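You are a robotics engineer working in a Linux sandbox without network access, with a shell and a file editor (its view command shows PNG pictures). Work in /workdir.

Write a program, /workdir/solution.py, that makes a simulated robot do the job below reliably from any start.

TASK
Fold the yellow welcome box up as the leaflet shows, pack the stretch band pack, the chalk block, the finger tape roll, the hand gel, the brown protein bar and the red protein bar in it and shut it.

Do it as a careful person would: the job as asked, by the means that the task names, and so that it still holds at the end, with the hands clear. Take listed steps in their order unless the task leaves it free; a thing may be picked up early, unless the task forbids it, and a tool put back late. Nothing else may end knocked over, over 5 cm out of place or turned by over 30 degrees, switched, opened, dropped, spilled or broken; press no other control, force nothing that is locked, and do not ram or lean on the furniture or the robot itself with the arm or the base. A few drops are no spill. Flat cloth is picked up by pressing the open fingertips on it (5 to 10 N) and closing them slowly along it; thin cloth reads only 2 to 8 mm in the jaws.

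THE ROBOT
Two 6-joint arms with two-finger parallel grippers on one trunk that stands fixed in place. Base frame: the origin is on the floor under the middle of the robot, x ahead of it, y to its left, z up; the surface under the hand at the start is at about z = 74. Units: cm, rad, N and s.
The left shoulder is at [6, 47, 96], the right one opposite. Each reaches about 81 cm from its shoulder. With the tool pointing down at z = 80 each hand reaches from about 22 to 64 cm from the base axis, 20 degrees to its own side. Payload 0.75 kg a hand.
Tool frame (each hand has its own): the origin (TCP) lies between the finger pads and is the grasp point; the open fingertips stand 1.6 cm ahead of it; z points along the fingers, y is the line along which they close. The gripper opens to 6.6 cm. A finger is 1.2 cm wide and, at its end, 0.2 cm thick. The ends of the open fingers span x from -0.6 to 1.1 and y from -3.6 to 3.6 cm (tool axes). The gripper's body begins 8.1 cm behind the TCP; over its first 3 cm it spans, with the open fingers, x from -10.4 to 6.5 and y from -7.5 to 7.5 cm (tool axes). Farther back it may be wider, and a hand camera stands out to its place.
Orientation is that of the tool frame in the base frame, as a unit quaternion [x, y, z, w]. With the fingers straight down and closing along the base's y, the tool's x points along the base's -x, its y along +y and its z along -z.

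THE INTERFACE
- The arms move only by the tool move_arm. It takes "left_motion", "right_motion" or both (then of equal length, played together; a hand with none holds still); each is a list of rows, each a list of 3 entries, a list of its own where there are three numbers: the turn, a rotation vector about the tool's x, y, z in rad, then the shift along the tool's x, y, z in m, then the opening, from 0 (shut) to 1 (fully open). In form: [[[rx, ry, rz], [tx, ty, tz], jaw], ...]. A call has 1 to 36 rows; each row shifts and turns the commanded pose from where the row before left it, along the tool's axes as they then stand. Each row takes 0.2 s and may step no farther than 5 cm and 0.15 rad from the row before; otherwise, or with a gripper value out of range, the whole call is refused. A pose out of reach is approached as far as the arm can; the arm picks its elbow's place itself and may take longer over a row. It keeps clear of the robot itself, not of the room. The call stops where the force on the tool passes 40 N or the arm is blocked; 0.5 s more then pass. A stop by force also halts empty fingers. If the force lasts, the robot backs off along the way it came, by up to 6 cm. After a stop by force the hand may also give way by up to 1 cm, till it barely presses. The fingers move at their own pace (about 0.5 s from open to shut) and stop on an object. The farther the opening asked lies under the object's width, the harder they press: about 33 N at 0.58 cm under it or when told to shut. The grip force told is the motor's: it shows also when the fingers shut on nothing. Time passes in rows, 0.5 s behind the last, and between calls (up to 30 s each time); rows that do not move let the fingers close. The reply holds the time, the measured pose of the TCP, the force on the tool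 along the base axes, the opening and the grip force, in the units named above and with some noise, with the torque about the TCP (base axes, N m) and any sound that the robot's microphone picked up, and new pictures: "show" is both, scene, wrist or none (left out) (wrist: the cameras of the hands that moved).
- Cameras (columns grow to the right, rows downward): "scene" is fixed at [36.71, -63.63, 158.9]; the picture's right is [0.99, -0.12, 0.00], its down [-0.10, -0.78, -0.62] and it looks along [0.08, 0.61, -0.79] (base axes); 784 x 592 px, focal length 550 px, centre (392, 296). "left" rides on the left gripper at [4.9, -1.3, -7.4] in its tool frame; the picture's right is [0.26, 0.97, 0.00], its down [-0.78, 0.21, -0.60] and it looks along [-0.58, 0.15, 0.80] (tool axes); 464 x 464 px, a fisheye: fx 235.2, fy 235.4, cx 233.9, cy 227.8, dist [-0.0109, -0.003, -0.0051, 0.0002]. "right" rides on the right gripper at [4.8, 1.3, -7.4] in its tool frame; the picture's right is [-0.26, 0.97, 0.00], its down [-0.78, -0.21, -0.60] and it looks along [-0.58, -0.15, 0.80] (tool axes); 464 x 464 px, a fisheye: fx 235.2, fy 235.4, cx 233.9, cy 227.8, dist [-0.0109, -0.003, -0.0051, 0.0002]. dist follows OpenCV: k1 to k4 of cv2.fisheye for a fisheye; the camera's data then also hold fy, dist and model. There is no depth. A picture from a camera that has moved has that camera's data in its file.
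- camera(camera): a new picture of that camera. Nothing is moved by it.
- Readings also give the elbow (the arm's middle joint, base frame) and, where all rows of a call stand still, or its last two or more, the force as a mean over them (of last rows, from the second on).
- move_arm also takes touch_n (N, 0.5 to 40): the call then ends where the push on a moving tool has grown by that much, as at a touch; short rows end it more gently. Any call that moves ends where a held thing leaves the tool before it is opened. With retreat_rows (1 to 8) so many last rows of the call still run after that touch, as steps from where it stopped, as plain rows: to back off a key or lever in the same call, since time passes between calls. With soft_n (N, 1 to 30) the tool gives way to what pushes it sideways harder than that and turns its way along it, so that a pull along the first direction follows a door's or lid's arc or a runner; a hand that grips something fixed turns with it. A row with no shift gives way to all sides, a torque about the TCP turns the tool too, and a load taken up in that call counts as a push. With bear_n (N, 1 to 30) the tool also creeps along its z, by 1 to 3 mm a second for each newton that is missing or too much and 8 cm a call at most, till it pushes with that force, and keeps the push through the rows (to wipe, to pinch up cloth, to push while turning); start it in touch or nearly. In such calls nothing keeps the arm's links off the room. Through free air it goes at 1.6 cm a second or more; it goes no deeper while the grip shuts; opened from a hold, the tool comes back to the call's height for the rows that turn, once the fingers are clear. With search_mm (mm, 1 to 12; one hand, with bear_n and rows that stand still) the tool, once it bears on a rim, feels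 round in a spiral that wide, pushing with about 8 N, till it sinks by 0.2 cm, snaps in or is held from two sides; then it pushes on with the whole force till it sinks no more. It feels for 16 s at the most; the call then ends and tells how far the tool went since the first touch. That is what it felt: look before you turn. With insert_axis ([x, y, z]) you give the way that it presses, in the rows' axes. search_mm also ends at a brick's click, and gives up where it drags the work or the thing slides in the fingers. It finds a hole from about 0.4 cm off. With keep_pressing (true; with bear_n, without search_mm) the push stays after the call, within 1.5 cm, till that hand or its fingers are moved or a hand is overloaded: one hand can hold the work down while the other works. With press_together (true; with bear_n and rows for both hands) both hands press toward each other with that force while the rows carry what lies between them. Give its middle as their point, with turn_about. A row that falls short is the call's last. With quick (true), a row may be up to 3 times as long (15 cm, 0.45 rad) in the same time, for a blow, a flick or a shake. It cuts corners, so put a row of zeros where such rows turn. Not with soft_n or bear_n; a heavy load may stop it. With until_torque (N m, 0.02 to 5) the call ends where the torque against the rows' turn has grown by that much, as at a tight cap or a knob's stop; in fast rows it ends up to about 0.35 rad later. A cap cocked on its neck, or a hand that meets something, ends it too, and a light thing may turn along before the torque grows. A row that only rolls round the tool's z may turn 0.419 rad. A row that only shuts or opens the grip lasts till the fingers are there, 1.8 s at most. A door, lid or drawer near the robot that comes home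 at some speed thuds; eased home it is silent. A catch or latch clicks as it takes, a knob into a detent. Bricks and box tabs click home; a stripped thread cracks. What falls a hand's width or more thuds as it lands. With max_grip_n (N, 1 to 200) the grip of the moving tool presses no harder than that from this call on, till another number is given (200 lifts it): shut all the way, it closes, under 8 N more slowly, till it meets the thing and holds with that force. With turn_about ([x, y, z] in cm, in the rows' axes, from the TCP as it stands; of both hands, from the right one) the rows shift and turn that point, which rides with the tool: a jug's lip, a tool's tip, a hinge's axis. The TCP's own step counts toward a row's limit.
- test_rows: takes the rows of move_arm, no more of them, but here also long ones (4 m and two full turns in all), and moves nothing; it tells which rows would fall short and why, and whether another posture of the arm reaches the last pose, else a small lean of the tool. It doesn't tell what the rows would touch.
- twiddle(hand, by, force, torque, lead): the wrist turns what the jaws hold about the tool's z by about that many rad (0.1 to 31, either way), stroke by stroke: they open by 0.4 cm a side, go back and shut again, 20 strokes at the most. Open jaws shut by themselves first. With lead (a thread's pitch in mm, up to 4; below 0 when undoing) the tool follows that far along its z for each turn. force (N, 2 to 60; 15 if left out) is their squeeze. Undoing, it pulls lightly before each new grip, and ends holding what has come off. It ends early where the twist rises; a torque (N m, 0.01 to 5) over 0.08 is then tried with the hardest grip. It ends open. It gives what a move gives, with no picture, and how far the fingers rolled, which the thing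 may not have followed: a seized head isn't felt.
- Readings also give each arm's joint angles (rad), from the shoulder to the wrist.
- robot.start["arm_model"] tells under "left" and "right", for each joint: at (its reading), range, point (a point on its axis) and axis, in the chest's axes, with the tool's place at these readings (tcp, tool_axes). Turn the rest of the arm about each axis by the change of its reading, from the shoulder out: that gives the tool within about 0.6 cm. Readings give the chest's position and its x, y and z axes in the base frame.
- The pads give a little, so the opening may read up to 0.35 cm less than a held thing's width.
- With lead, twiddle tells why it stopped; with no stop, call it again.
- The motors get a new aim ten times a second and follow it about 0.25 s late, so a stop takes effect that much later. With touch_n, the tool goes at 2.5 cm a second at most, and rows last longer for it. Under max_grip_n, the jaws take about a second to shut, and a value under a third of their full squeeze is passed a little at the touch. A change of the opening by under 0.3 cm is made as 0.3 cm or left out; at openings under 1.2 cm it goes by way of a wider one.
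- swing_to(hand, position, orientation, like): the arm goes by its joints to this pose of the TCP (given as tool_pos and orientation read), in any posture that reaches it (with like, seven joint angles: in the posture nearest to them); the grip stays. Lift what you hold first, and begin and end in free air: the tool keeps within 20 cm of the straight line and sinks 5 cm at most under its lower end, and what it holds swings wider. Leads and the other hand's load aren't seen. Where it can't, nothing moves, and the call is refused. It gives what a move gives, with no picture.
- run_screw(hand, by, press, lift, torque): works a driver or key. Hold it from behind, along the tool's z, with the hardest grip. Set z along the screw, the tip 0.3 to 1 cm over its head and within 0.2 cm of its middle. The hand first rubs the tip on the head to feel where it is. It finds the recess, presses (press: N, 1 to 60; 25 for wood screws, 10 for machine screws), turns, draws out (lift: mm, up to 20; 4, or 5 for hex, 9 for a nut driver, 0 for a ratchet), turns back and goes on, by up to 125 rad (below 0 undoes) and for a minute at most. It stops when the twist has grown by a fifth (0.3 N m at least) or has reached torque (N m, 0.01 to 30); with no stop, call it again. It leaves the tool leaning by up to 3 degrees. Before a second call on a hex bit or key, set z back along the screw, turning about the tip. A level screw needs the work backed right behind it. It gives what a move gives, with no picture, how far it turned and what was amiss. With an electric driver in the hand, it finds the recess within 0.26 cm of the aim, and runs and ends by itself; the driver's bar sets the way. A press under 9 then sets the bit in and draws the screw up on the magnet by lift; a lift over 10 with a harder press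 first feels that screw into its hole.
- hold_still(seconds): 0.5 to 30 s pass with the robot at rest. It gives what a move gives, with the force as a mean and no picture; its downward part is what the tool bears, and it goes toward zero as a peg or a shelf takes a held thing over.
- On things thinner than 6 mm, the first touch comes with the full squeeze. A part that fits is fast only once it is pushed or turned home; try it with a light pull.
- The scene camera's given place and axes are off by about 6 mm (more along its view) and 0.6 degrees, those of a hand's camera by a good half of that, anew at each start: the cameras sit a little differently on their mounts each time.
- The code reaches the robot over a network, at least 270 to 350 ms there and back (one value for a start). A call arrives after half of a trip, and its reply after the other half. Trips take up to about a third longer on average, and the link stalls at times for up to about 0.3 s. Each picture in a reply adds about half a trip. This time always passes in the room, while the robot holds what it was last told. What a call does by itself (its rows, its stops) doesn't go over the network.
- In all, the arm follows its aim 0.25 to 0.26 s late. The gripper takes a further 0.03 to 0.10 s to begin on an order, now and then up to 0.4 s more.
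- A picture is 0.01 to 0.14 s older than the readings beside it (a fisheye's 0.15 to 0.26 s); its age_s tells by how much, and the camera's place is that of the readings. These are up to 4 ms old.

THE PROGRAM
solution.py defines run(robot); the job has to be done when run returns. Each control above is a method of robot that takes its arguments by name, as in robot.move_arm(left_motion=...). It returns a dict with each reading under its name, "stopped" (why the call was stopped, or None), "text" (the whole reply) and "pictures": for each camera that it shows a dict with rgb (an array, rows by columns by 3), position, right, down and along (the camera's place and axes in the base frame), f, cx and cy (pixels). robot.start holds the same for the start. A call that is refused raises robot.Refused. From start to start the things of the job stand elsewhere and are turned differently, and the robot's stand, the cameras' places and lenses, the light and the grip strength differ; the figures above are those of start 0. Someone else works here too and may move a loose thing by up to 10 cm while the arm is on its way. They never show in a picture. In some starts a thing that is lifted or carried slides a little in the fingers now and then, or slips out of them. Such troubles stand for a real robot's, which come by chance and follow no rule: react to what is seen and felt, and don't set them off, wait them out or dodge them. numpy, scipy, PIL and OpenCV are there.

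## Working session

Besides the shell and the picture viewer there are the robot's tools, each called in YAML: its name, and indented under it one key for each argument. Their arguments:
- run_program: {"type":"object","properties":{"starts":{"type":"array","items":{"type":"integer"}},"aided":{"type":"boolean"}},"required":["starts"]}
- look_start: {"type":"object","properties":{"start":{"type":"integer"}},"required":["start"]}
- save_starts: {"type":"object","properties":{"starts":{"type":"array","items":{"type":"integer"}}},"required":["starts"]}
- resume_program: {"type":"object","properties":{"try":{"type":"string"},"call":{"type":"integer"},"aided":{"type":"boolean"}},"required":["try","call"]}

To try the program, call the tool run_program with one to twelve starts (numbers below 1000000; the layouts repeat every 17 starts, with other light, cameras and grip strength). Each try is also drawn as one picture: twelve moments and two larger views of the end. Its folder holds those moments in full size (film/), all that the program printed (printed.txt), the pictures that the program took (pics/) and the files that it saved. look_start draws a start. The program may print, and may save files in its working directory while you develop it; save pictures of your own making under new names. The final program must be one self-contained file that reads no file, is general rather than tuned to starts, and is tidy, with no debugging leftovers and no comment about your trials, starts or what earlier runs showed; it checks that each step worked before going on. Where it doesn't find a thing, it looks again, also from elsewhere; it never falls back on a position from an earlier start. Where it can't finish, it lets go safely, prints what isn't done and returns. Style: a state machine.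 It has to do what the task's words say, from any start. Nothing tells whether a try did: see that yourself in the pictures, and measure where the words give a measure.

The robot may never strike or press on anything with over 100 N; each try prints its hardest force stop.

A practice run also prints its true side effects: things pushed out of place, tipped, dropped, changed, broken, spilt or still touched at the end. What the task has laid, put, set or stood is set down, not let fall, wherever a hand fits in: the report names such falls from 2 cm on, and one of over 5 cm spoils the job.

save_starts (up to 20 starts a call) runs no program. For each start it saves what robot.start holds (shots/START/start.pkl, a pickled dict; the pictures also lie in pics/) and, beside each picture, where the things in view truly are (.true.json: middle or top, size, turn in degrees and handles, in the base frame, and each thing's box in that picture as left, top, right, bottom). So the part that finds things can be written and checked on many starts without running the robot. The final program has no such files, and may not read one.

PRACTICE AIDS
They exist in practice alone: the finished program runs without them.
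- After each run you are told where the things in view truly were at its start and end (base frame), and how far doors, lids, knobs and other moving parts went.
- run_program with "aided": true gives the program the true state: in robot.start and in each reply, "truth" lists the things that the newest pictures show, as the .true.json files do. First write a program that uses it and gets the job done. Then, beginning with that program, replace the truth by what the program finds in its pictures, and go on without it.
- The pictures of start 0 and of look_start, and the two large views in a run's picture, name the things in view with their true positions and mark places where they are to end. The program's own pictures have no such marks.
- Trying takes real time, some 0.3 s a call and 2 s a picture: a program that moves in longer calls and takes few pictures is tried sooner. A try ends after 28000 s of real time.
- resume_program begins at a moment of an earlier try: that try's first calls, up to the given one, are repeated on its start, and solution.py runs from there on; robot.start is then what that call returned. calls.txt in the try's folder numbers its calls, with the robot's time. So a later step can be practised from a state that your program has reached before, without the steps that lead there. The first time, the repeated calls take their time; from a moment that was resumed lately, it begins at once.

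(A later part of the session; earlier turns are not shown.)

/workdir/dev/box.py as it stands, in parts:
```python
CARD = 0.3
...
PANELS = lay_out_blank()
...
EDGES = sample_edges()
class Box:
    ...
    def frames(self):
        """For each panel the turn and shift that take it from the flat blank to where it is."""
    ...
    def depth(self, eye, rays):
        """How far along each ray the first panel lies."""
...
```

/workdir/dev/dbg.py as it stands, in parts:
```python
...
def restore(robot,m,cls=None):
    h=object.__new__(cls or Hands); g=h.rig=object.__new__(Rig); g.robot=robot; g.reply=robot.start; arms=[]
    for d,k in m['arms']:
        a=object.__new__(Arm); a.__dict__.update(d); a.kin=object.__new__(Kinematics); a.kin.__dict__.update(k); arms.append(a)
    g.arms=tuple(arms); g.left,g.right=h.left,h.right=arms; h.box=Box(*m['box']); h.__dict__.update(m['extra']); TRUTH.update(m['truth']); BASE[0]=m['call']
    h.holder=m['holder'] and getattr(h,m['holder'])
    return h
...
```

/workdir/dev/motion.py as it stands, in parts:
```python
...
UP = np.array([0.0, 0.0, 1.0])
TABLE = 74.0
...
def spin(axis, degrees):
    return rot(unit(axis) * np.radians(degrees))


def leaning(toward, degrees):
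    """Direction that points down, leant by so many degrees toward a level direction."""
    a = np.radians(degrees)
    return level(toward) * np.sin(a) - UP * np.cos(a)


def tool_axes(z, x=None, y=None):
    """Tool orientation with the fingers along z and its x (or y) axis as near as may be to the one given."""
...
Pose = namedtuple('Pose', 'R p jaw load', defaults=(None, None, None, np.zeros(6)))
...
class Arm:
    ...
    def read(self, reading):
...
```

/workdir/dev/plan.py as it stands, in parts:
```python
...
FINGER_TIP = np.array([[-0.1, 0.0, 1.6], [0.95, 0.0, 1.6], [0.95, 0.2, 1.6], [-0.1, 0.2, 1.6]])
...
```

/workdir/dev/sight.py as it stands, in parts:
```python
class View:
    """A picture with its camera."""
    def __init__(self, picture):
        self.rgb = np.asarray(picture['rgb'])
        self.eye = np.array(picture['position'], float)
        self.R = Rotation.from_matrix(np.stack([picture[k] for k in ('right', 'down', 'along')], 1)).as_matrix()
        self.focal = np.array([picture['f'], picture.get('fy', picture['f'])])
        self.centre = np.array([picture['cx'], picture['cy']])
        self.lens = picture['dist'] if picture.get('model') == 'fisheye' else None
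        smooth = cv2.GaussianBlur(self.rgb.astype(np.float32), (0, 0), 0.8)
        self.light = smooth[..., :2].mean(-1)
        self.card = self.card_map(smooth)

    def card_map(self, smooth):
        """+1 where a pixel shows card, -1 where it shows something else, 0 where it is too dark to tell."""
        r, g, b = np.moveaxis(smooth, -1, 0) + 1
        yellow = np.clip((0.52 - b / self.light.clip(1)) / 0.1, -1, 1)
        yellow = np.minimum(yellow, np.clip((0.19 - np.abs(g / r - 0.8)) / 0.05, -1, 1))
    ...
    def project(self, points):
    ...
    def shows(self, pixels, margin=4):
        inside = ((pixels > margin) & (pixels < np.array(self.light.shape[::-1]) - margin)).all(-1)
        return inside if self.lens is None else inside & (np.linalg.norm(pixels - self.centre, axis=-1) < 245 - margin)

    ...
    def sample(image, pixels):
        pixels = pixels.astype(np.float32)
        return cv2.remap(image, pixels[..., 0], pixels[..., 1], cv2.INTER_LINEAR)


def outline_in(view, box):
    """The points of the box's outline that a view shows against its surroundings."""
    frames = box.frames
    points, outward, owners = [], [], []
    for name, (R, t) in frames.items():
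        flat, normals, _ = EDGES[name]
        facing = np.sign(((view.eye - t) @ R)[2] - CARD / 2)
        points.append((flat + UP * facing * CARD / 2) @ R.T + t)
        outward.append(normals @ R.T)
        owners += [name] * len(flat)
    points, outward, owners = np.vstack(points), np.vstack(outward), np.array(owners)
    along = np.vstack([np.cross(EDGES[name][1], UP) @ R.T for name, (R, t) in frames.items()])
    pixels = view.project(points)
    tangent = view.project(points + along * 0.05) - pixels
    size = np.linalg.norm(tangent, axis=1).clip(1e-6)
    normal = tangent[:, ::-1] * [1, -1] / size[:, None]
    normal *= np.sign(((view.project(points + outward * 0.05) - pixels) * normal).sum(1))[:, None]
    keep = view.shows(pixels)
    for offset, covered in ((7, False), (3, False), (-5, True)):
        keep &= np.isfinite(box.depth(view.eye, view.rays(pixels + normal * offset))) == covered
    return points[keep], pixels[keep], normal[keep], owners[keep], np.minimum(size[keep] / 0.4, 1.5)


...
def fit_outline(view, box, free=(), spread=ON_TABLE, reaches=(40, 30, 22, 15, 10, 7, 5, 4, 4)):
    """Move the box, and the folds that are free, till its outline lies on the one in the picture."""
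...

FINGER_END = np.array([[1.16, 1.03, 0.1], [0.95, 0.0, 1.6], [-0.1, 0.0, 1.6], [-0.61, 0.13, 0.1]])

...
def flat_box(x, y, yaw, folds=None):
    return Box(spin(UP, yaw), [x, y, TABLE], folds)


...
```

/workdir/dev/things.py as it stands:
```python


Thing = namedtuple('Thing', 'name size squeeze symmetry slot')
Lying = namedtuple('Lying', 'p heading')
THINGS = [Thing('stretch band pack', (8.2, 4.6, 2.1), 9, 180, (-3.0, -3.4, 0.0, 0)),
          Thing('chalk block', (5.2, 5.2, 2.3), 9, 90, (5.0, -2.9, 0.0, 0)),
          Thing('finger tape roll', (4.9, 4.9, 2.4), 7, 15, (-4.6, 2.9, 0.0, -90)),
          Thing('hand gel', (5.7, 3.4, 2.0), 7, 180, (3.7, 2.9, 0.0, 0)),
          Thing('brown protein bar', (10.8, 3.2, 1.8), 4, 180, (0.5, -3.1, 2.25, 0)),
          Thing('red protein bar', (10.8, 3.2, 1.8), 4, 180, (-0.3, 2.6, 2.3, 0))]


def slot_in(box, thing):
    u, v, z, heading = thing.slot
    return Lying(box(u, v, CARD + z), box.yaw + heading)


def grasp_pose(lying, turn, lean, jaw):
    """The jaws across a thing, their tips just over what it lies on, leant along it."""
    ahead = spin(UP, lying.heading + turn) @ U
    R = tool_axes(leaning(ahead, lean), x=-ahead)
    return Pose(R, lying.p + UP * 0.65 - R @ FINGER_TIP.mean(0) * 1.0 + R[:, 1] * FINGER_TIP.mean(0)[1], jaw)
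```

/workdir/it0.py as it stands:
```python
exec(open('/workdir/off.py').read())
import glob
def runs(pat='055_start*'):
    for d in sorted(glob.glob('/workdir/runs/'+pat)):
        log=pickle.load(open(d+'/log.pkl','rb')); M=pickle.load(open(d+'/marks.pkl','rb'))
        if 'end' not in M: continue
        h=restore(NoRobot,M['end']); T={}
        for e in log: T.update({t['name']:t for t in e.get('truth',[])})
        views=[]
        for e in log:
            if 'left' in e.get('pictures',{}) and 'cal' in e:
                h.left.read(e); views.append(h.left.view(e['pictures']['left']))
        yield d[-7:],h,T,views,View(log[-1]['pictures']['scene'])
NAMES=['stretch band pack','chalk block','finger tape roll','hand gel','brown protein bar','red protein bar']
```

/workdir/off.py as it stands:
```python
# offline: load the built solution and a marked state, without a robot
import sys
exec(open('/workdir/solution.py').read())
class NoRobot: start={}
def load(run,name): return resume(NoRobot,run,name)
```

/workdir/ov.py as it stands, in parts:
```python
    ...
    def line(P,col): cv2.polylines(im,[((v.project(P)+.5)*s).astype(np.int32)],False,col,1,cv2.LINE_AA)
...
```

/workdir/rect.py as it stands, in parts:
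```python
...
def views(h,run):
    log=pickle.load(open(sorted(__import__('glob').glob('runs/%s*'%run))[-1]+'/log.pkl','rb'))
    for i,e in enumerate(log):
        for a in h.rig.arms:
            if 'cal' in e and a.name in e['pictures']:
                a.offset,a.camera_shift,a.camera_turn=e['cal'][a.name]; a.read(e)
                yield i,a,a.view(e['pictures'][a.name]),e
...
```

```bash
cd /workdir && cp dev/e9.py dev/e12.py && python3 - <<'E'
exec(open('/workdir/off.py').read())
import json,glob
for k in range(17):
    s=pickle.load(open(f'shots/{k}/start.pkl','rb'))
    T={}
    for f in glob.glob(f'shots/{k}/pics/*.true.json'):
        j=json.load(open(f)); j=j if isinstance(j,list) else j.get('things',j)
        T.update({t['name']:t for t in j})
    b=T['yellow welcome box']
    print(k,b['centre'],(b['yaw']+360)%360-180,'L',np.round(s['left_tool_pos']),np.round(s['left_joint angles'],1),'R',np.round(s['right_tool_pos']),np.round(s['right_joint angles'],1), s['chest position'])
print(s['arm_model']['left']['range'])
E
tail -5 runs/055_start24/printed.txt | cut -c1-200
```

```text
0 [43.5, -4.7, 74.1] -5.0 L [ 44.  35. 105.] [ 0.3  0.1  0.   1.4 -0.   1.6  0.3] R [29.  1. 97.] [1.1 0.7 0.  0.8 0.  1.7 1.1] [-0.01, -0.0, 95.99]
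1 [39.5, -3.4, 74.1] 12.0 L [37. 38. 98.] [ 0.3 -0.1  0.   1.9  0.   1.3  0.3] R [ 29.  -2. 100.] [1.1 0.6 0.  0.9 0.  1.7 1.1] [0.01, -0.01, 96.0]
2 [42.3, -2.7, 74.1] 18.0 L [ 41.  36. 100.] [0.3 0.  0.  1.7 0.  1.4 0.3] R [29.  1. 94.] [1.1 0.7 0.  0.9 0.  1.6 1.1] [-0.03, 0.0, 96.01]
3 [48.1, -2.6, 74.1] 7.0 L [ 42.  34. 104.] [0.3 0.1 0.  1.5 0.  1.5 0.3] R [29.  2. 94.] [1.1 0.7 0.  0.9 0.  1.6 1.1] [-0.01, 0.01, 96.01]
4 [41.6, -0.7, 74.1] 27.0 L [ 31.  37. 102.] [ 0.4 -0.3  0.   2.   0.   1.4  0.4] R [ 29.  -0. 100.] [1.1 0.6 0.  0.8 0.  1.7 1.1] [-0.01, 0.0, 95.98]
5 [40.0, -4.3, 74.1] -12.0 L [ 42.  42. 100.] [ 0.1  0.1  0.   1.7 -0.   1.4  0.1] R [35.  0. 97.] [1.  0.9 0.  0.5 0.  1.8 1. ] [-0.01, 0.02, 96.01]
6 [27.8, -27.5, 74.1] -50.0 L [ 29.   2. 105.] [1.1 0.6 0.  0.7 0.  1.8 1.1] R [ 38. -39. 100.] [ 0.3 -0.1  0.   1.8  0.   1.4  0.3] [0.02, 0.02, 96.0]
7 [43.3, -2.3, 74.1] 19.0 L [36. 45. 97.] [ 0.1 -0.1  0.   2.   0.   1.3  0.1] R [35. -2. 99.] [1.  0.7 0.  0.8 0.  1.7 1. ] [0.01, 0.0, 96.01]
8 [43.6, -0.5, 74.1] -14.0 L [ 33.  39. 103.] [ 0.3 -0.2  0.   1.9  0.   1.5  0.3] R [29.  1. 94.] [1.1 0.7 0.  0.9 0.  1.6 1.1] [0.01, 0.0, 96.0]
9 [44.1, -3.3, 74.1] -8.0 L [ 36.  39. 104.] [ 0.3 -0.1  0.   1.8 -0.   1.5  0.3] R [29.  0. 94.] [1.1 0.6 0.  1.  0.  1.5 1.1] [-0.01, -0.0, 96.0]
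10 [41.7, 0.0, 74.1] 23.0 L [ 31.  38. 101.] [ 0.3 -0.3  0.   2.   0.   1.4  0.3] R [35. -1. 97.] [1.  0.8 0.  0.6 0.  1.7 1. ] [-0.01, 0.02, 96.01]
11 [41.0, -3.5, 74.1] -13.0 L [40. 36. 99.] [0.3 0.  0.  1.7 0.  1.4 0.3] R [29.  1. 98.] [1.1 0.7 0.  0.8 0.  1.7 1.1] [-0.0, 0.02, 95.99]
12 [39.9, -2.0, 74.1] 11.0 L [ 36.  40. 107.] [ 0.2 -0.1  0.   1.7  0.   1.6  0.2] R [29.  3. 94.] [1.1 0.8 0.  0.8 0.  1.6 1.1] [-0.02, 0.01, 96.0]
13 [40.7, -0.6, 74.1] 10.0 L [43. 41. 98.] [0.2 0.1 0.  1.7 0.  1.3 0.2] R [29.  1. 94.] [1.1 0.7 0.  1.  0.  1.5 1.1] [-0.02, -0.0, 95.99]
14 [44.4, -2.9, 74.1] 12.0 L [ 32.  36. 101.] [ 0.4 -0.2  0.   2.   0.   1.4  0.4] R [35.  1. 96.] [1.  1.  0.  0.3 0.  1.9 1. ] [-0.01, 0.01, 96.0]
15 [43.1, -2.2, 74.1] 0.0 L [ 35.  42. 103.] [ 0.2 -0.2  0.   1.9  0.   1.5  0.2] R [ 35.  -4. 100.] [1.  0.6 0.  0.8 0.  1.7 1. ] [0.0, 0.02, 96.01]
16 [44.6, -0.1, 74.1] 17.0 L [ 33.  35. 102.] [ 0.4 -0.2  0.   1.9  0.   1.4  0.4] R [ 29.   1. 105.] [1.1 0.8 0.  0.3 0.  2.  1.1] [0.01, -0.05, 96.0]
[[-3.05433, 3.05433], [-1.81514, 1.22173], [0.0, 0.0], [0.03491, 3.10669], [-3.05433, 3.05433], [-1.8326, 2.19911], [-3.05433, 3.05433]]
    self.move({arm: way}, **options)
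    ~~~~~~~~~^^^^^^^^^^^^^^^^^^^^^^^
  File "solution.py", line 773, in move
    raise Setback('an arm was stopped')
<run_path>.Setback: an arm was stopped
```

```bash
cd /workdir && head -20 runs/055_start24/printed.txt | cut -c1-250; cat runs/055_start24/calls.txt | tail -4; python3 - <<'E'
import pickle,numpy as np
np.set_printoptions(precision=2,suppress=True)
log=pickle.load(open('/workdir/runs/055_start24/log.pkl','rb'))
print(len(log))
for e in log[-3:]:
    print(e['text'][:900]); print(e.get('aim'))
E
```

```text
#14 far as the arm can: row 4 (row 4: joint 2, 3 at its end (1 is at the shoulder); short by 1.2 cm and 0.017 rad)
Traceback (most recent call last):
  File "solution.py", line 1211, in run
    h.calibrate()
    ~~~~~~~~~~~^^
  File "solution.py", line 810, in calibrate
    self.park(self.other(arm))
    ~~~~~~~~~^^^^^^^^^^^^^^^^^
  File "solution.py", line 805, in park
    self.travel(arm, Pose(tool_axes(-UP, x=-level(p - arm.kin.shoulder)), p, FULL_OPENING))
    ~~~~~~~~~~~^^^^^^^^^^^^^^^^^^^^^^^^^^^^^^^^^^^^^^^^^^^^^^^^^^^^^^^^^^^^^^^^^^^^^^^^^^^^
  File "solution.py", line 800, in travel
    self.go(arm, *way, turn=0.14)
    ~~~~~~~^^^^^^^^^^^^^^^^^^^^^^
  File "solution.py", line 776, in go
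    self.move({arm: way}, **options)
11 26.0 s move_arm
12 32.4 s move_arm
13 33.5 s move_arm
14 35.5 s move_arm
15
time_s: 32.4
left_tool_pos: [52.48, -8.77, 95.45]
left_orientation: [0.613, 0.693, 0.01, 0.38]
left_wrist_force: [6.1, -7.8, 3.7]
left_torque: [-0.02, -0.06, 0.03]
left_opening: 6.59
left_gripper_force: 0.0
left_joint angles: [0.918, 1.222, 0.0, 0.044, -0.173, 1.115, -0.518]
left_elbow: [24.39, 22.99, 100.7]
right_tool_pos: [32.9, -32.16, 94.08]
right_orientation: [-0.248, 0.969, 0.0, -0.001]
right_wrist_force: [2.0, 1.0, -1.4]
right_torque: [0.0, -0.04, -0.04]
right_opening: 6.59
right_gripper_force: 0.0
right_joint angles: [0.504, -0.084, 0.0, 2.077, 0.0, 1.148, 0.002]
right_elbow: [9.0, -45.29, 126.42]
left joints allow a turn about the tool's z of: [2.443, -3.491]
chest position: [-0.0, -0.01, 96.0]
chest axes: [[1.0, 0.0, 0.0], [0.0, 1.0, 0.0], [0.0, 0.0, 1.0]]
{'left': (array([[-0.01,  0.88,  0.48],
       [ 0.92,  0.2 , -0.35],
       [-0.4 ,  0.43, -0.81]]), array([ 54.77, -11.04,  85.  ])), 'right': (array([[-0.87, -0.49, -0.  ],
       [-0.49,  0.87,  0.  ],
       [ 0.  , -0.  , -1.  ]]), array([ 33., -32.,  94.]))}
time_s: 33.5
left_tool_pos: [52.49, -8.79, 95.56]
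left_orientation: [0.613, 0.692, 0.01, 0.381]
left_wrist_force: [6.1, -8.3, 3.9]
left_mean force: [6.44, -8.08, 4.15]
left_torque: [-0.09, -0.07, 0.04]
left_opening: 6.59
left_gripper_force: 0.0
left_joint angles: [0.918, 1.222, 0.0, 0.04, -0.173, 1.117, -0.518]
left_elbow: [24.4, 23.0, 100.6]
right_tool_pos: [32.9, -32.16, 94.08]
right_orientation: [-0.248, 0.969, 0.0, -0.001]
right_wrist_force: [1.7, 0.6, -0.8]
right_mean force: [1.7, 1.28, -0.83]
right_torque: [0.01, -0.03, -0.07]
right_opening: 6.59
right_gripper_force: 0.0
right_joint angles: [0.504, -0.084, 0.0, 2.079, 0.0, 1.15, 0.002]
right_elbow: [9.0, -45.29, 126.42]
left joints allow a turn about the tool's z of: [2.443, -3.491]
chest position: [-0.0, -0.01, 96.0]
chest axes: [[1.0, 0.0, 0.0], [0.0, 1.0, 0.0], [0.0, 0.0, 1.0]]
{'left': (array([[-0.01,  0.88,  0.48],
       [ 0.92,  0.2 , -0.35],
       [-0.4 ,  0.43, -0.81]]), array([ 54.77, -11.04,  85.  ])), 'right': (array([[-0.87, -0.49, -0.  ],
       [-0.49,  0.87,  0.  ],
       [ 0.  , -0.  , -1.  ]]), array([ 33., -32.,  94.]))}
time_s: 35.5
left_tool_pos: [53.23, -6.65, 93.58]
left_orientation: [0.603, 0.723, 0.011, 0.338]
left_wrist_force: [-6.5, 8.2, -5.2]
left_torque: [0.1, 0.07, -0.04]
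left_opening: 6.59
left_gripper_force: 0.0
left_joint angles: [0.888, 1.23, 0.0, 0.051, -0.155, 1.187, -0.494]
left_elbow: [25.1, 23.5, 100.41]
left hand out of reach, approached as far as the arm can: row 4 (row 4: joint 2, 3 at its end (1 is at the shoulder); short by 1.2 cm and 0.017 rad)
right_tool_pos: [32.9, -32.16, 94.09]
right_orientation: [-0.248, 0.969, 0.0, -0.001]
right_wrist_force: [2.0, 1.0, -0.7]
right_torque: [0.01, -0.06, -0.03]
right_opening: 6.59
right_gripper_force: 0.1
right_joint angles: [0.504, -0.084, 0.0, 2.079, 0.0, 1.15, 0.002]
right_elbow: [9.0, -45.29, 126.42]
left joints allow a turn about the tool's z of: [2.443, -3.491]
chest position: [-0.0, -0.01, 96.0]
chest axes: [[1.0, 0.0, 0.0], [0.0, 1.0
{'left': (array([[-0.87,  0.49,  0.  ],
       [ 0.49,  0.87, -0.  ],
       [ 0.  ,  0.  , -1.  ]]), array([33., 32., 94.])), 'right': (array([[-0.87, -0.49, -0.  ],
       [-0.49,  0.87,  0.  ],
       [ 0.  , -0.  , -1.  ]]), array([ 33., -32.,  94.]))}
```

```bash
cd /workdir && python3 - <<'E'
s=open('/workdir/dev/sight.py').read()
s=s.replace('''FINGER_END = np.array''','''def search_box(views, box, span, turn):
    """The place on the table, within span cm and turn degrees of the box's, that best explains the card in the views."""
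    inside, outside = [], []
    for name, (R, t) in box.frames.items():
        points, normals, crease = (part[::4] for part in EDGES[name])
        if PANELS[name].width > 2:
            inside.append((points - normals * 1.1) @ R.T + t)
            outside.append((points + normals * 1.3)[~crease] @ R.T + t)
    inside, outside = np.vstack(inside), np.vstack(outside)
    steps = np.arange(-span, span + 0.1, 1.5)
    shifts = np.stack(np.meshgrid(steps, steps, [0.0]), -1).reshape(-1, 1, 3)
    best, best_score = box, -np.inf
    for angle in np.arange(-turn, turn + 0.1, 5):
        score = np.zeros(len(shifts))
        for view in views:
            bare = outside[~np.isfinite(box.depth(view.eye, outside - view.eye))]
            for points, sign in ((inside, 1), (bare, -1)):
                pixels = view.project(box.p + (points - box.p) @ spin(UP, angle).T + shifts)
                score += sign * ((view.sample(view.card, pixels) + 0.3) * view.shows(pixels)).mean(1)
        if score.max() > best_score:
            best, best_score = flat_box(*(box.p + shifts[np.argmax(score), 0])[:2], box.yaw + angle, box.folds), score.max()
    return best


FINGER_END = np.array''')
open('/workdir/dev/sight.py','w').write(s)
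E
./mk.sh motion.py box.py sight.py plan.py things.py hands.py dbg.py e9.py
cat > t3.py <<'E'
exec(open('/workdir/off.py').read())
import json,glob,time
def start(k):
    s=pickle.load(open(f'shots/{k}/start.pkl','rb')); T={}
    for f in glob.glob(f'shots/{k}/pics/*.true.json'):
        j=json.load(open(f)); j=j if isinstance(j,list) else j.get('things',j)
        T.update({t['name']:t for t in j})
    return s,T
if __name__=='__main__':
  for k in range(17):
    s,T=start(k); b=T['yellow welcome box']; t0=time.time()
    v=View(s['pictures']['scene'])
    B=search_box([v],flat_box(40,-8,0),27,180)
    F,q,C=fit_outline(v,B,spread=(2,2,0.3,0.01,0.01,0.15),reaches=(12,9,7,5,4,4))
    print(k,B.p[:2]-b['centre'][:2],round((B.yaw-b['yaw'])%360-180),F.p-b['centre'],round((F.yaw-b['yaw'])%360-180,1),'q %.2f'%q,'%.1fs'%(time.time()-t0))
E
python3 t3.py
```

```text
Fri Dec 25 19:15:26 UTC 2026
0 [1.  1.2] 0 [0.57 0.49 0.19] -1.2 q 0.78 4.3s
1 [ 3.5 -1.6] -2 [ 2.56 -1.74 -0.04] 0.4 q 0.89 4.1s
2 [0.7 0.7] 2 [ 0.59  1.32 -0.03] 0.5 q 0.91 3.7s
3 [-0.6  0.6] -2 [-1.12  0.05 -0.23] 0.4 q 0.92 3.8s
4 [ 1.4 -1.3] -2 [ 0.98 -1.49 -0.03] -1.0 q 0.99 3.9s
5 [-1.5 -0.7] 2 [-1.01 -0.97 -0.16] 0.4 q 0.56 3.9s
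6 [-1.3 -3. ] 0 [-0.72 -2.48 -0.08] 0.5 q 0.71 4.1s
7 [-0.3  0.3] 1 [-0.66  0.79 -0.01] 0.5 q 0.99 4.0s
8 [-0.6  0. ] -1 [-0.01  0.1  -0.11] -0.2 q 1.00 3.6s
9 [-1.1  1.3] 3 [-0.77  0.81  0.04] 0.7 q 0.98 3.3s
10 [ 1.3 -2. ] -3 [ 0.26 -0.89  0.33] -0.9 q 0.99 3.3s
11 [0.5 0. ] -2 [-0.28 -0.41 -0.24] -0.4 q 0.98 3.3s
12 [0.1 0. ] -1 [-0.81 -0.65 -0.07] 0.2 q 0.99 3.4s
13 [0.8 0.1] 0 [ 0.74 -0.7   0.24] -0.3 q 0.99 3.2s
14 [ 0.1 -0.6] -2 [-0.17 -0.11 -0.09] -0.2 q 0.94 3.2s
15 [-0.1  0.2] 0 [-0.78  0.11  0.03] 0.3 q 1.00 3.2s
16 [-0.1  1.1] -2 [-0.59  0.74  0.19] -0.1 q 0.95 3.6s
```

```bash
cd /workdir && cat > dev/things.py <<'E'


Thing = namedtuple('Thing', 'name size squeeze symmetry slot looks')
Lying = namedtuple('Lying', 'p heading misfit', defaults=(0.0,))
THINGS = [
    Thing('stretch band pack', (8.2, 4.6, 2.1), 9, 180, (-3.0, -3.4, 0.0, 0),
          lambda red, blue, light: (red < -0.35) & (blue < -0.03)),
    Thing('chalk block', (5.2, 5.2, 2.3), 9, 90, (5.0, -2.9, 0.0, 0),
          lambda red, blue, light: (np.abs(red + 0.1) < 0.12) & (np.abs(blue - 0.22) < 0.125) & (light > -0.75)),
    Thing('finger tape roll', (4.9, 4.9, 2.4), 7, 15, (-4.6, 2.9, 0.0, -90),
          lambda red, blue, light: (red < -0.25) & (blue > 0.5)),
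    Thing('hand gel', (5.8, 3.4, 2.0), 7, 180, (3.7, 2.9, 0.0, 0),
          lambda red, blue, light: (red < -0.4) & (blue > 0.03) & (blue < 0.4)),
    Thing('brown protein bar', (9.8, 3.2, 1.8), 4, 180, (0.5, -3.1, 2.25, 0),
          lambda red, blue, light: (red > 0.11) & (red < 0.55) & (np.abs(blue + 0.08) < 0.25) & (light < -0.45)),
    Thing('red protein bar', (9.8, 3.2, 1.8), 4, 180, (-0.3, 2.6, 2.3, 0),
          lambda red, blue, light: (red > 0.4) & (blue > 0.1))]


def find_thing(view, thing, floor=TABLE):
    """Patches of the thing's colour as places where it may lie, the one that best fits its size first."""
    mask = (thing.looks(*view.tint) & (view.light > 18)).astype(np.uint8)
    mask = cv2.morphologyEx(mask, cv2.MORPH_OPEN, np.ones((3, 3), np.uint8))
    mask = cv2.morphologyEx(mask, cv2.MORPH_CLOSE, np.ones((5, 5), np.uint8))
    found = []
    for contour in cv2.findContours(mask, cv2.RETR_EXTERNAL, cv2.CHAIN_APPROX_NONE)[0]:
        rays = view.rays(contour[:, 0].astype(float))
        if cv2.contourArea(contour) < 60 or rays[:, 2].max() > -0.35:
            continue
        shadows = [cv2.convexHull((view.eye + rays * (z - view.eye[2]) / rays[:, 2:])[:, :2].astype(np.float32))
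                   for z in (floor, floor + thing.size[2])]
        area, footprint = cv2.intersectConvexConvex(*shadows)
        if area < 3:
            continue
        centre, sides, heading = cv2.minAreaRect(footprint)
        full = np.prod(sides) * (np.pi / 4 if thing.symmetry < 90 else 1)
        misfit = abs(max(sides) - thing.size[0]) / 2 + abs(min(sides) - thing.size[1]) + 3 * abs(area / full - 1)
        found.append(Lying(np.array([*centre, floor]), heading + 90 * (sides[1] > sides[0]), misfit))
        DBG[id(found[-1])] = (sides, area / full)
    return sorted(found, key=lambda lying: lying.misfit)
DBG={}

def slot_in(box, thing):
    u, v, z, heading = thing.slot
    return Lying(box(u, v, CARD + z), box.yaw + heading)


def grasp_pose(lying, turn, lean, jaw):
    """The jaws across a thing, their tips just over what it lies on, leant along it."""
    ahead = spin(UP, lying.heading + turn) @ U
    R = tool_axes(leaning(ahead, lean), x=-ahead)
    return Pose(R, lying.p + UP * 0.65 - R @ (FINGER_TIP.mean(0) * [1, 0, 1]), jaw)
E
python3 - <<'E'
s=open('/workdir/dev/sight.py').read()
s=s.replace('''        smooth = cv2.GaussianBlur(self.rgb.astype(np.float32), (0, 0), 0.8)
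        self.light = smooth[..., :2].mean(-1)
        self.card = self.card_map(smooth)

    def card_map(self, smooth):
        """+1 where a pixel shows card, -1 where it shows something else, 0 where it is too dark to tell."""
        r, g, b = np.moveaxis(smooth, -1, 0) + 1
''','''        self.smooth = cv2.GaussianBlur(self.rgb.astype(np.float32), (0, 0), 0.8)
        self.light = self.smooth[..., :2].mean(-1)

    @cached_property
    def tint(self):
        """How much redder, bluer and lighter than the table top each pixel is, as logarithms."""
        r, g, b = np.moveaxis(np.log(self.smooth + 4), -1, 0)
        tint = np.stack([r - g, b - g, g])
        wood = (np.abs(tint[0] - 0.13) < 0.1) & (np.abs(tint[1] + 0.27) < 0.16) & (self.light > 70)
        return tint - np.median(tint[:, wood] if wood.any() else tint.reshape(3, -1), axis=1)[:, None, None]

    @cached_property
    def card(self):
        """+1 where a pixel shows card, -1 where it shows something else, 0 where it is too dark to tell."""
        r, g, b = np.moveaxis(self.smooth, -1, 0) + 1
''')
open('/workdir/dev/sight.py','w').write(s)
E
./mk.sh motion.py box.py sight.py plan.py things.py hands.py dbg.py e9.py
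cat > t4.py <<'E'
exec(open('/workdir/t3.py').read().split("if __name__")[0])
for k in range(17):
    s,T=start(k); out=''
    for cam in ('scene','left','right'):
        v=View(s['pictures'][cam]); g=np.stack(np.meshgrid(np.arange(28,62),np.arange(-30,38),[74.]),-1).reshape(1,-1,3); px=v.project(g)
        c=np.log(v.sample(v.smooth,px)[0][v.shows(px)[0]&(v.sample(v.card,px)[0]<-0.9)&(v.sample(v.light,px)[0]>80)]+4); m=np.median(c,0)
        out+='%s %.2f %.2f %3.0f | '%(cam,m[0]-m[1],m[2]-m[1],np.exp(m[1]))
    print(k,out)
E
python3 t4.py
```

```text
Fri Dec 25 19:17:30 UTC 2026
0 scene 0.20 -0.32 145 | left 0.12 -0.27 133 | right 0.09 -0.27 165 | 
1 scene 0.08 -0.16 187 | left 0.07 -0.12 207 | right 0.14 -0.19 163 | 
2 scene 0.10 -0.19 179 | left 0.09 -0.19 159 | right 0.08 -0.21 173 | 
3 scene 0.04 -0.17 156 | left 0.10 -0.25 133 | right 0.10 -0.20 155 | 
4 scene 0.12 -0.25 157 | left 0.11 -0.24 168 | right 0.12 -0.26 167 | 
5 scene 0.11 -0.25 165 | left 0.09 -0.21 124 | right 0.11 -0.23 121 | 
6 scene 0.00 -0.16 164 | left 0.04 -0.19 173 | right 0.05 -0.21 185 | 
7 scene 0.16 -0.28 149 | left 0.21 -0.29 144 | right 0.15 -0.28 167 | 
8 scene 0.07 -0.19 168 | left 0.06 -0.19 168 | right 0.07 -0.20 165 | 
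9 scene 0.09 -0.20 147 | left 0.10 -0.17 140 | right 0.09 -0.19 169 | 
10 scene 0.15 -0.31 128 | left 0.10 -0.24 168 | right 0.10 -0.29 164 | 
11 scene 0.08 -0.23 152 | left 0.10 -0.21 143 | right 0.11 -0.22 169 | 
12 scene 0.06 -0.21 150 | left 0.08 -0.21 150 | right 0.13 -0.25 176 | 
13 scene 0.12 -0.28 155 | left 0.07 -0.24 167 | right 0.08 -0.25 149 | 
14 scene 0.09 -0.19 147 | left 0.08 -0.18 167 | right 0.09 -0.22 143 | 
15 scene 0.15 -0.26 142 | left 0.18 -0.27 141 | right 0.08 -0.23 139 | 
16 scene 0.12 -0.22 153 | left 0.08 -0.19 154 | right 0.12 -0.20 178 | 
```

```bash
cd /workdir && cat > t4.py <<'E'
exec(open('/workdir/it0.py').read())
def views_of(run):
    d='/workdir/runs/'+run; log=pickle.load(open(d+'/log.pkl','rb')); M=pickle.load(open(d+'/marks.pkl','rb'))
    h=restore(NoRobot,list(M.values())[-1]); out=[]
    for e in log:
        if 'left' in e.get('pictures',{}) and 'cal' in e:
            h.left.read(e); out.append((h.left.view(e['pictures']['left']),{t['name']:t for t in e.get('truth',[])}))
    return out
if __name__=='__main__':
  for run in ('056_start0','055_start18'):
    for v,T in views_of(run):
        g=np.stack(np.meshgrid(np.arange(28,62),np.arange(-30,38),[74.]),-1).reshape(1,-1,3); px=v.project(g)
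        c=np.log(v.sample(v.smooth,px)[0][v.shows(px)[0]&(v.sample(v.card,px)[0]<-0.9)&(v.sample(v.light,px)[0]>80)]+4); m=np.median(c,0)
        print('%.2f %.2f %3.0f %d'%(m[0]-m[1],m[2]-m[1],np.exp(m[1]),len(c)),end=' | ')
    print()
E
python3 t4.py
```

```text
0.14 -0.28 128 622 | 0.13 -0.27 140 411 | 0.08 -0.18 137 363 | 0.06 -0.22 149 35 | 0.13 -0.26 140 307 | 0.13 -0.25 153 616 | 0.08 -0.24 151 462 | 0.03 -0.08 135 67 | 0.13 -0.26 149 314 | 0.12 -0.26 143 254 | 0.14 -0.28 128 213 | 0.08 -0.27 117 84 | 0.13 -0.28 134 244 | 0.13 -0.27 131 433 | 0.13 -0.26 154 448 | 0.13 -0.25 156 120 | 0.13 -0.26 156 428 | 0.13 -0.26 148 734 | 0.13 -0.26 149 313 | 0.13 -0.25 156 116 | 0.12 -0.26 147 330 | 0.14 -0.26 154 683 | 0.13 -0.26 157 447 | 0.13 -0.26 154 234 | 0.13 -0.26 146 430 | 0.13 -0.26 145 903 | 
0.07 -0.21 188 218 | 0.07 -0.20 198 130 | 0.06 -0.19 191 603 | 0.07 -0.20 176 84 | 0.06 -0.19 175 799 | 0.05 -0.18 180 491 | 0.06 -0.20 174 333 | 
```

```bash
cd /workdir && python3 - <<'E'
s=open('/workdir/dev/sight.py').read()
i=s.index('    @cached_property\n    def tint'); j=s.index('    @cached_property\n    def card')
s=s[:i]+'''    @cached_property
    def tint(self):
        """How red, blue and light each pixel is, as logarithms."""
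        r, g, b = np.moveaxis(np.log(self.smooth + 4), -1, 0)
        return np.stack([r - g, b - g, g], -1)

'''+s[j:]
s=s.replace('''def outline_in(view, box):''','''def table_tint(views, box):
    """The bare table's tint around the box."""
    around = np.array([box(u, v) for u in np.arange(-20, 20) for v in np.arange(-30, 25)])[None]
    tints = []
    for view in views:
        pixels = view.project(around)
        bare = view.shows(pixels) & (view.sample(view.card, pixels) < -0.9) & (view.sample(view.light, pixels) > 80)
        tints.append(view.sample(view.tint, pixels)[bare])
    return np.median(np.vstack(tints), 0)


def outline_in(view, box):''')
open('/workdir/dev/sight.py','w').write(s)
s=open('/workdir/dev/things.py').read()
s=s.replace("def find_thing(view, thing, floor=TABLE):","def find_thing(view, table, thing, floor=TABLE):").replace("thing.looks(*view.tint)","thing.looks(*np.moveaxis(view.tint - table, -1, 0))")
open('/workdir/dev/things.py','w').write(s)
E
./mk.sh motion.py box.py sight.py plan.py things.py hands.py dbg.py e9.py
cat > t5.py <<'E'
exec(open('/workdir/t4.py').read().split("if __name__")[0])
for d,h,T,views,scene in runs():
    tab=table_tint(views[:4],h.box); print(d,tab)
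    for th in THINGS:
        t=T[th.name]; c=np.array(t['centre'][:2])-(spin(UP,t['yaw'])@U*0.8)[:2]*('gel' in th.name); out=''
        for v in views[-3:]:
            f=find_thing(v,tab,th)
            good=[l for l in f if np.linalg.norm(l.p[:2]-c)<3]; bad=[l for l in f if np.linalg.norm(l.p[:2]-c)>=3]
            if good:
                l=good[0]; sd,fl=DBG[id(l)]
                out+='%4.1f %4.1f %3.0f %4.1fx%.1f m%.1f'%(*(l.p[:2]-c),(l.heading-t['yaw']+th.symmetry/2)%th.symmetry-th.symmetry/2,max(sd),min(sd),l.misfit)
            else: out+=' '*27
            out+=(' bad%.1f'%bad[0].misfit if bad and bad[0].misfit<2.5 else ' '*7)+'|'
        print('  %-6s'%th.name[:5],out)
E
python3 t5.py
```

```text
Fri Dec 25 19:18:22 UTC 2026
start18 [ 0.06 -0.2   5.2 ]
  stret   0.1 -0.1  -0  7.8x4.4 m1.0       | 0.1 -0.1  -1  8.2x4.5 m0.2       |                                  |
  chalk   0.0 -0.4  -0  5.4x5.2 m0.2       |-0.1 -0.3  -0  5.3x5.3 m0.1 bad2.4|                                  |
  finge  -0.5 -0.4   5  4.3x2.9 m2.3       | 0.3 -0.5  -5  4.3x4.2 m1.2       | 0.2 -0.4   6  4.8x4.5 m0.5       |
  hand   -0.0 -0.4   0  5.1x2.7 m1.2       |-0.1 -0.3  -0  5.4x2.8 m0.9       |-0.1 -0.3  -1  5.8x2.9 m0.7       |
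  brown  -0.2 -0.2  -1  9.9x2.7 m0.7       |                                  |                                  |
  red p  -0.3 -0.0  -1 10.0x3.0 m0.4       |                                  |                                  |
start20 [ 0.1  -0.21  5.  ]
  stret   0.1 -0.1  -0  8.0x4.5 m0.7       | 0.0 -0.1  -0  8.2x4.6 m0.1       |                                  |
  chalk   0.2 -0.2   0  5.4x5.3 m0.3       | 0.0 -0.2   0  5.4x5.3 m0.3 bad2.4|                                  |
  finge  -0.6 -1.1   6  4.1x1.8 m3.9       | 0.3 -0.0  -3  4.5x4.4 m0.8       | 0.2 -0.1  -5  4.8x4.5 m0.4       |
  hand    0.2 -0.2   1  5.1x2.8 m1.0       | 0.1 -0.2  -0  5.6x3.0 m0.6       | 0.3 -0.1  -1  5.5x3.1 m0.9       |
  brown  -0.2 -0.1  -1 10.0x2.9 m0.5       |                                  |                                  |
  red p  -0.2 -0.1   1 10.3x3.0 m0.6       |                                  |                                  |
start22 [ 0.14 -0.23  5.16]
  stret   0.1 -0.1   1  8.0x4.5 m0.7       | 0.0 -0.1   1  8.2x4.5 m0.2       |                                  |
  chalk   0.1 -0.1  -0  5.3x5.2 m0.2       |-0.0 -0.1  -0  5.4x5.3 m0.2       |                                  |
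  finge  -0.7  0.1  -3  3.9x2.0 m3.4       | 0.3 -0.1   3  4.4x4.1 m1.0       | 0.3 -0.0   1  4.8x4.1 m0.8       |
  hand    0.3 -0.1   1  4.8x2.8 m1.3       | 0.3 -0.3  -1  5.4x2.9 m0.9       | 0.1 -0.3  -1  5.7x2.9 m0.7       |
  brown  -0.3 -0.1   0  9.9x2.8 m0.5       |                                  |                                  |
  red p  -0.4 -0.2   0 10.0x3.0 m0.3       |                                  |                                  |
start28 [ 0.15 -0.27  5.13]
  stret  -0.1  0.2  -0  7.8x4.5 m0.8       |-0.0  0.1   0  8.0x4.5 m0.2       |                                  |
  chalk   0.2 -0.1  -1  5.1x4.7 m0.7       | 0.1  0.0  -0  5.3x5.0 m0.3       |                                  |
  finge                                    | 0.2  0.2  -4  4.1x4.0 m1.3       | 0.1  0.3   3  4.5x4.1 m1.0       |
  hand    0.1  0.2   0  4.8x2.7 m1.4       | 0.1  0.2   0  5.2x2.8 m0.9       | 0.0  0.2  -0  5.7x3.0 m0.6       |
  brown  -0.4  0.1  -0  9.4x2.7 m1.1       |                                  |                                  |
  red p  -0.4  0.1   1  9.8x2.9 m0.4       |                                  |                                  |
start31 [ 0.09 -0.19  5.22]
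  stret   0.2 -0.1  -1  7.9x4.4 m0.4       | 0.1 -0.1  -0  8.1x4.5 m0.2       |                                  |
  chalk   0.3 -0.2   0  5.1x5.1 m0.2       | 0.1 -0.2  -0  5.3x5.1 m0.2       |                                  |
  finge  -0.5  0.0  -7  4.1x2.6 m2.8       | 0.5 -0.1   2  4.1x4.0 m1.5       | 0.2 -0.1   0  4.8x4.4 m0.6       |
  hand    0.2 -0.3   1  4.6x3.0 m1.3       | 0.1 -0.3   0  5.1x2.9 m1.0       | 0.1 -0.3  -0  5.3x2.8 m0.9       |
  brown  -0.2 -0.0  -1  9.6x2.7 m1.1       |                                  |                                  |
  red p  -0.2 -0.0   0  9.8x2.9 m0.7       |                                  |                                  |
```

```bash
cd /workdir && python3 - <<'E'
s=open('/workdir/dev/things.py').read()
s=s.replace("(red < -0.35) & (blue < -0.03)","(red < -0.3) & (blue < -0.03) & (blue > 0.75 * red)")
s=s.replace("(red < -0.25) & (blue > 0.5)","(red < -0.15) & (blue > 0.3 - 0.2 * red)")
s=s.replace("(red < -0.4) & (blue > 0.03) & (blue < 0.4)","(red < -0.28) & (blue > 0.0) & (blue < 0.15 - 0.2 * red)")
open('/workdir/dev/things.py','w').write(s)
E
./mk.sh motion.py box.py sight.py plan.py things.py hands.py dbg.py e9.py; python3 t5.py | grep -E "start|fing|hand|stret"
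cat > t6.py <<'E'
exec(open('/workdir/t4.py').read().split("if __name__")[0])
V=views_of('056_start0'); tab=table_tint([v for v,_ in V[:3]],flat_box(41.6,3.9,0)); print(tab)
for k,(v,T) in enumerate(V):
    if k==0 or k>24: continue
    th=THINGS[(k-1)//4]; t=T[th.name]; c=np.array(t['centre'][:2])-(spin(UP,t['yaw'])@U*0.8)[:2]*('gel' in th.name); out=''
    f=find_thing(v,tab,th,t['centre'][2]-th.size[2]/2)
    good=[l for l in f if np.linalg.norm(l.p[:2]-c)<3]; bad=[l for l in f if np.linalg.norm(l.p[:2]-c)>=3]
    if good:
        l=good[0]; sd,fl=DBG[id(l)]
        out+='%4.1f %4.1f %3.0f %4.1fx%.1f m%.1f'%(*(l.p[:2]-c),(l.heading-t['yaw']+th.symmetry/2)%th.symmetry-th.symmetry/2,max(sd),min(sd),l.misfit)
    else: out+=' '*27
    out+=(' bad%.1f'%bad[0].misfit if bad and bad[0].misfit<2.5 else ' '*7)+'|'
    print(out,end='\n' if k%4==0 else '')
E
python3 t6.py
```

```text
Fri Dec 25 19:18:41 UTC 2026
start18 [ 0.06 -0.2   5.2 ]
  stret   0.0 -0.2  -1  7.8x4.5 m0.9       | 0.1 -0.1  -1  8.2x4.5 m0.2       |                                  |
  finge   0.2 -0.4   7  4.6x4.3 m0.8       | 0.1 -0.4   6  4.7x4.7 m0.4       | 0.1 -0.4   6  5.0x4.8 m0.2       |
  hand   -0.0 -0.4  -1  5.3x2.9 m0.9       |-0.1 -0.3   0  5.6x2.9 m0.7       |-0.1 -0.3  -0  5.9x3.0 m0.7       |
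start20 [ 0.1  -0.21  5.  ]
  stret   0.1 -0.1  -1  8.1x4.5 m0.7       |-0.0 -0.1  -0  8.3x4.6 m0.1       |                                  |
  finge   0.3 -0.7  -7  4.6x3.5 m1.7       | 0.2 -0.1  -7  4.7x4.7 m0.3       | 0.2 -0.1   5  4.9x4.8 m0.1       |
  hand    0.2 -0.2  -0  5.4x2.9 m0.8       | 0.1 -0.2  -0  5.6x3.1 m0.5       | 0.3 -0.1  -1  5.6x3.2 m0.8       |
start22 [ 0.14 -0.23  5.16]
  stret   0.1 -0.1   1  8.0x4.6 m0.6       | 0.0 -0.1   1  8.2x4.5 m0.1       |                                  |
  finge  -0.0 -0.0   3  4.5x3.7 m1.4       | 0.2  0.1  -3  4.6x4.6 m0.5       | 0.2  0.0   3  4.7x4.7 m0.4       |
  hand    0.3 -0.2   1  5.2x2.9 m0.9       | 0.2 -0.2  -0  5.5x3.0 m0.7       | 0.1 -0.2  -0  5.8x3.0 m0.5       |
start28 [ 0.15 -0.27  5.13]
  stret  -0.0  0.2   0  7.9x4.6 m0.7       |-0.0  0.1   0  8.0x4.6 m0.2       |                                  |
  finge  -0.2 -1.2  -1  3.6x1.3 m4.4       |-0.0  0.3   4  4.4x4.3 m0.9       | 0.1  0.3  -1  4.6x4.6 m0.6       |
  hand    0.1  0.2   0  5.1x2.8 m1.1       | 0.1  0.2  -0  5.4x3.0 m0.8       | 0.0  0.2  -0  5.8x3.1 m0.4       |
start31 [ 0.09 -0.19  5.22]
  stret   0.2 -0.1  -1  8.0x4.4 m0.3       | 0.1 -0.1  -0  8.1x4.6 m0.1       |                                  |
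  finge   0.2 -0.2  -5  4.5x4.2 m0.9       | 0.2 -0.1   3  4.6x4.5 m0.6       | 0.2 -0.2   2  4.9x4.7 m0.3       |
  hand    0.4 -0.3   2  4.9x3.2 m0.9       | 0.2 -0.3   2  5.4x3.0 m0.7       | 0.1 -0.3   0  5.5x3.0 m0.7       |
[ 0.14 -0.27  4.86]
-0.1 -0.1  -0  8.2x4.6 m0.1       |-0.1 -0.1   1  8.1x4.6 m0.1       |-0.2 -0.1  -1  8.1x4.6 m0.1       |-0.1 -0.0  -0  8.0x4.4 m0.3       |
 0.1 -0.2  -0  5.3x5.2 m0.1       |-0.0 -0.1  -1  5.2x5.1 m0.1       |-0.2 -0.2  -0  5.1x5.0 m0.3       |-0.0 -0.1   0  5.1x4.9 m0.4       |
 0.0 -0.3   1  4.6x4.6 m0.5       |-0.1  0.0  -3  4.7x4.7 m0.4       | 0.2 -0.8   3  4.9x3.4 m1.5       | 0.0 -0.3  -0  4.6x4.6 m0.5       |
-0.1 -0.2  -1  5.5x3.3 m0.4       |-0.2 -0.4  -1  5.3x3.7 m0.9       |-0.1 -0.5  -2  5.3x3.8 m1.0       |-0.1 -0.2  -1  5.5x3.2 m0.5       |
-0.1 -0.1  -0  9.3x3.0 m0.5       | 1.7 -0.1  -3  5.0x3.0 m3.1       |-0.5 -0.2  -1  9.9x2.9 m0.4       |-0.3 -0.1  -0  9.9x3.0 m0.4       |
-0.3  0.0  -0  9.9x3.0 m0.3       |-0.7 -0.1  -1  9.6x3.0 m0.4       |-0.6 -0.1  -1  9.8x3.0 m0.3       |-0.7 -0.1   0  9.6x3.1 m0.4       |
```

```bash
cd /workdir && python3 - <<'E'
exec(open('/workdir/t3.py').read().split("if __name__")[0])
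for k in range(17):
    s,T=start(k); t=T.get('box leaflet'); 
    print(k,t and (t['centre'],t['yaw'],t['size'],t.get('tilt')),[ (n[:3],round(T[n]['centre'][0]),round(T[n]['centre'][1])) for n in [th.name for th in THINGS] if n in T])
E
grep -h "box leaflet" runs/055*/printed.txt | head -2 | cut -c1-100
```

```text
0 None [('str', 50, 33), ('cha', 46, 24), ('fin', 64, 34), ('han', 57, 26), ('bro', 33, 23), ('red', 37, 33)]
1 None [('str', 46, 38), ('cha', 46, 26), ('fin', 58, 29), ('han', 54, 21), ('bro', 34, 22), ('red', 34, 32)]
2 None [('str', 48, 34), ('cha', 46, 24), ('fin', 62, 32), ('han', 55, 23), ('bro', 34, 22), ('red', 35, 31)]
3 None [('str', 48, 34), ('cha', 46, 26), ('fin', 58, 33), ('han', 55, 25), ('bro', 36, 27), ('red', 36, 34)]
4 None [('str', 46, 34), ('cha', 45, 27), ('fin', 56, 34), ('han', 55, 25), ('bro', 33, 25), ('red', 34, 33)]
5 None [('str', 46, 35), ('cha', 46, 27), ('fin', 61, 32), ('han', 58, 22), ('bro', 35, 24), ('red', 35, 33)]
6 ([59.5, -46.1, 87.3], -146.0, [42.0, 19.3, 26.5], 0) [('str', 58, 0), ('cha', 54, -8), ('fin', 64, -10), ('han', 52, -18), ('bro', 39, -1), ('red', 46, 2)]
7 None [('str', 46, 35), ('cha', 46, 27), ('fin', 57, 34), ('han', 56, 24), ('bro', 32, 24), ('red', 33, 32)]
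8 None [('str', 49, 32), ('cha', 46, 26), ('fin', 64, 31), ('han', 55, 25), ('bro', 33, 25), ('red', 36, 32)]
9 None [('str', 49, 33), ('cha', 48, 26), ('fin', 62, 34), ('han', 62, 25), ('bro', 36, 24), ('red', 37, 34)]
10 None [('str', 48, 33), ('cha', 46, 26), ('fin', 60, 32), ('han', 55, 24), ('bro', 33, 26), ('red', 35, 34)]
11 None [('str', 49, 33), ('cha', 48, 22), ('fin', 60, 35), ('han', 58, 26), ('bro', 34, 23), ('red', 35, 33)]
12 None [('str', 46, 35), ('cha', 47, 24), ('fin', 59, 34), ('han', 56, 26), ('bro', 35, 28), ('red', 34, 34)]
13 None [('str', 48, 33), ('cha', 47, 25), ('fin', 57, 33), ('han', 60, 21), ('bro', 33, 25), ('red', 34, 35)]
14 None [('str', 46, 33), ('cha', 45, 23), ('fin', 58, 30), ('han', 61, 21), ('bro', 33, 25), ('red', 33, 34)]
15 None [('str', 49, 32), ('cha', 48, 24), ('fin', 59, 34), ('han', 60, 24), ('bro', 33, 22), ('red', 33, 32)]
16 None [('str', 50, 34), ('cha', 46, 26), ('fin', 60, 29), ('han', 54, 22), ('bro', 34, 23), ('red', 35, 32)]
```

```bash
cd /workdir && python3 - <<'E'
exec(open('/workdir/t3.py').read().split("if __name__")[0])
ims=[]
for k in range(17):
    s,T=start(k); b=T['yellow welcome box']; v=View(s['pictures']['scene'])
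    true=flat_box(*b['centre'][:2],b['yaw']+180)
    F,q,C=fit_outline(v,search_box([v],true,4.5,5),spread=(2,2,0.3,0.01,0.01,0.15),reaches=(12,9,7,5,4,4))
    M=true.R@F.R.T; v.eye=true.p+M@(v.eye-F.p); v.R=M@v.R
    g=np.stack(np.meshgrid(np.arange(15,85,1/3),np.arange(55,-50,-1/3),[74.]),-1)[:,:,0]
    im=v.sample(v.rgb,v.project(g)).copy()
    for x in (25,60,66): cv2.line(im,((x-15)*3,0),((x-15)*3,400),(255,0,255),1)
    for y in (0,18): cv2.line(im,(0,(55-y)*3),(300,(55-y)*3),(0,255,255),1)
    cv2.putText(im,str(k),(4,14),0,0.5,(255,255,255),1); ims.append(im)
ims.append(ims[0]*0)
cv2.imwrite('v/a.png',np.vstack([np.hstack(ims[k:k+6]) for k in range(0,18,6)])[...,::-1])
E
```

```text
(no output)
```

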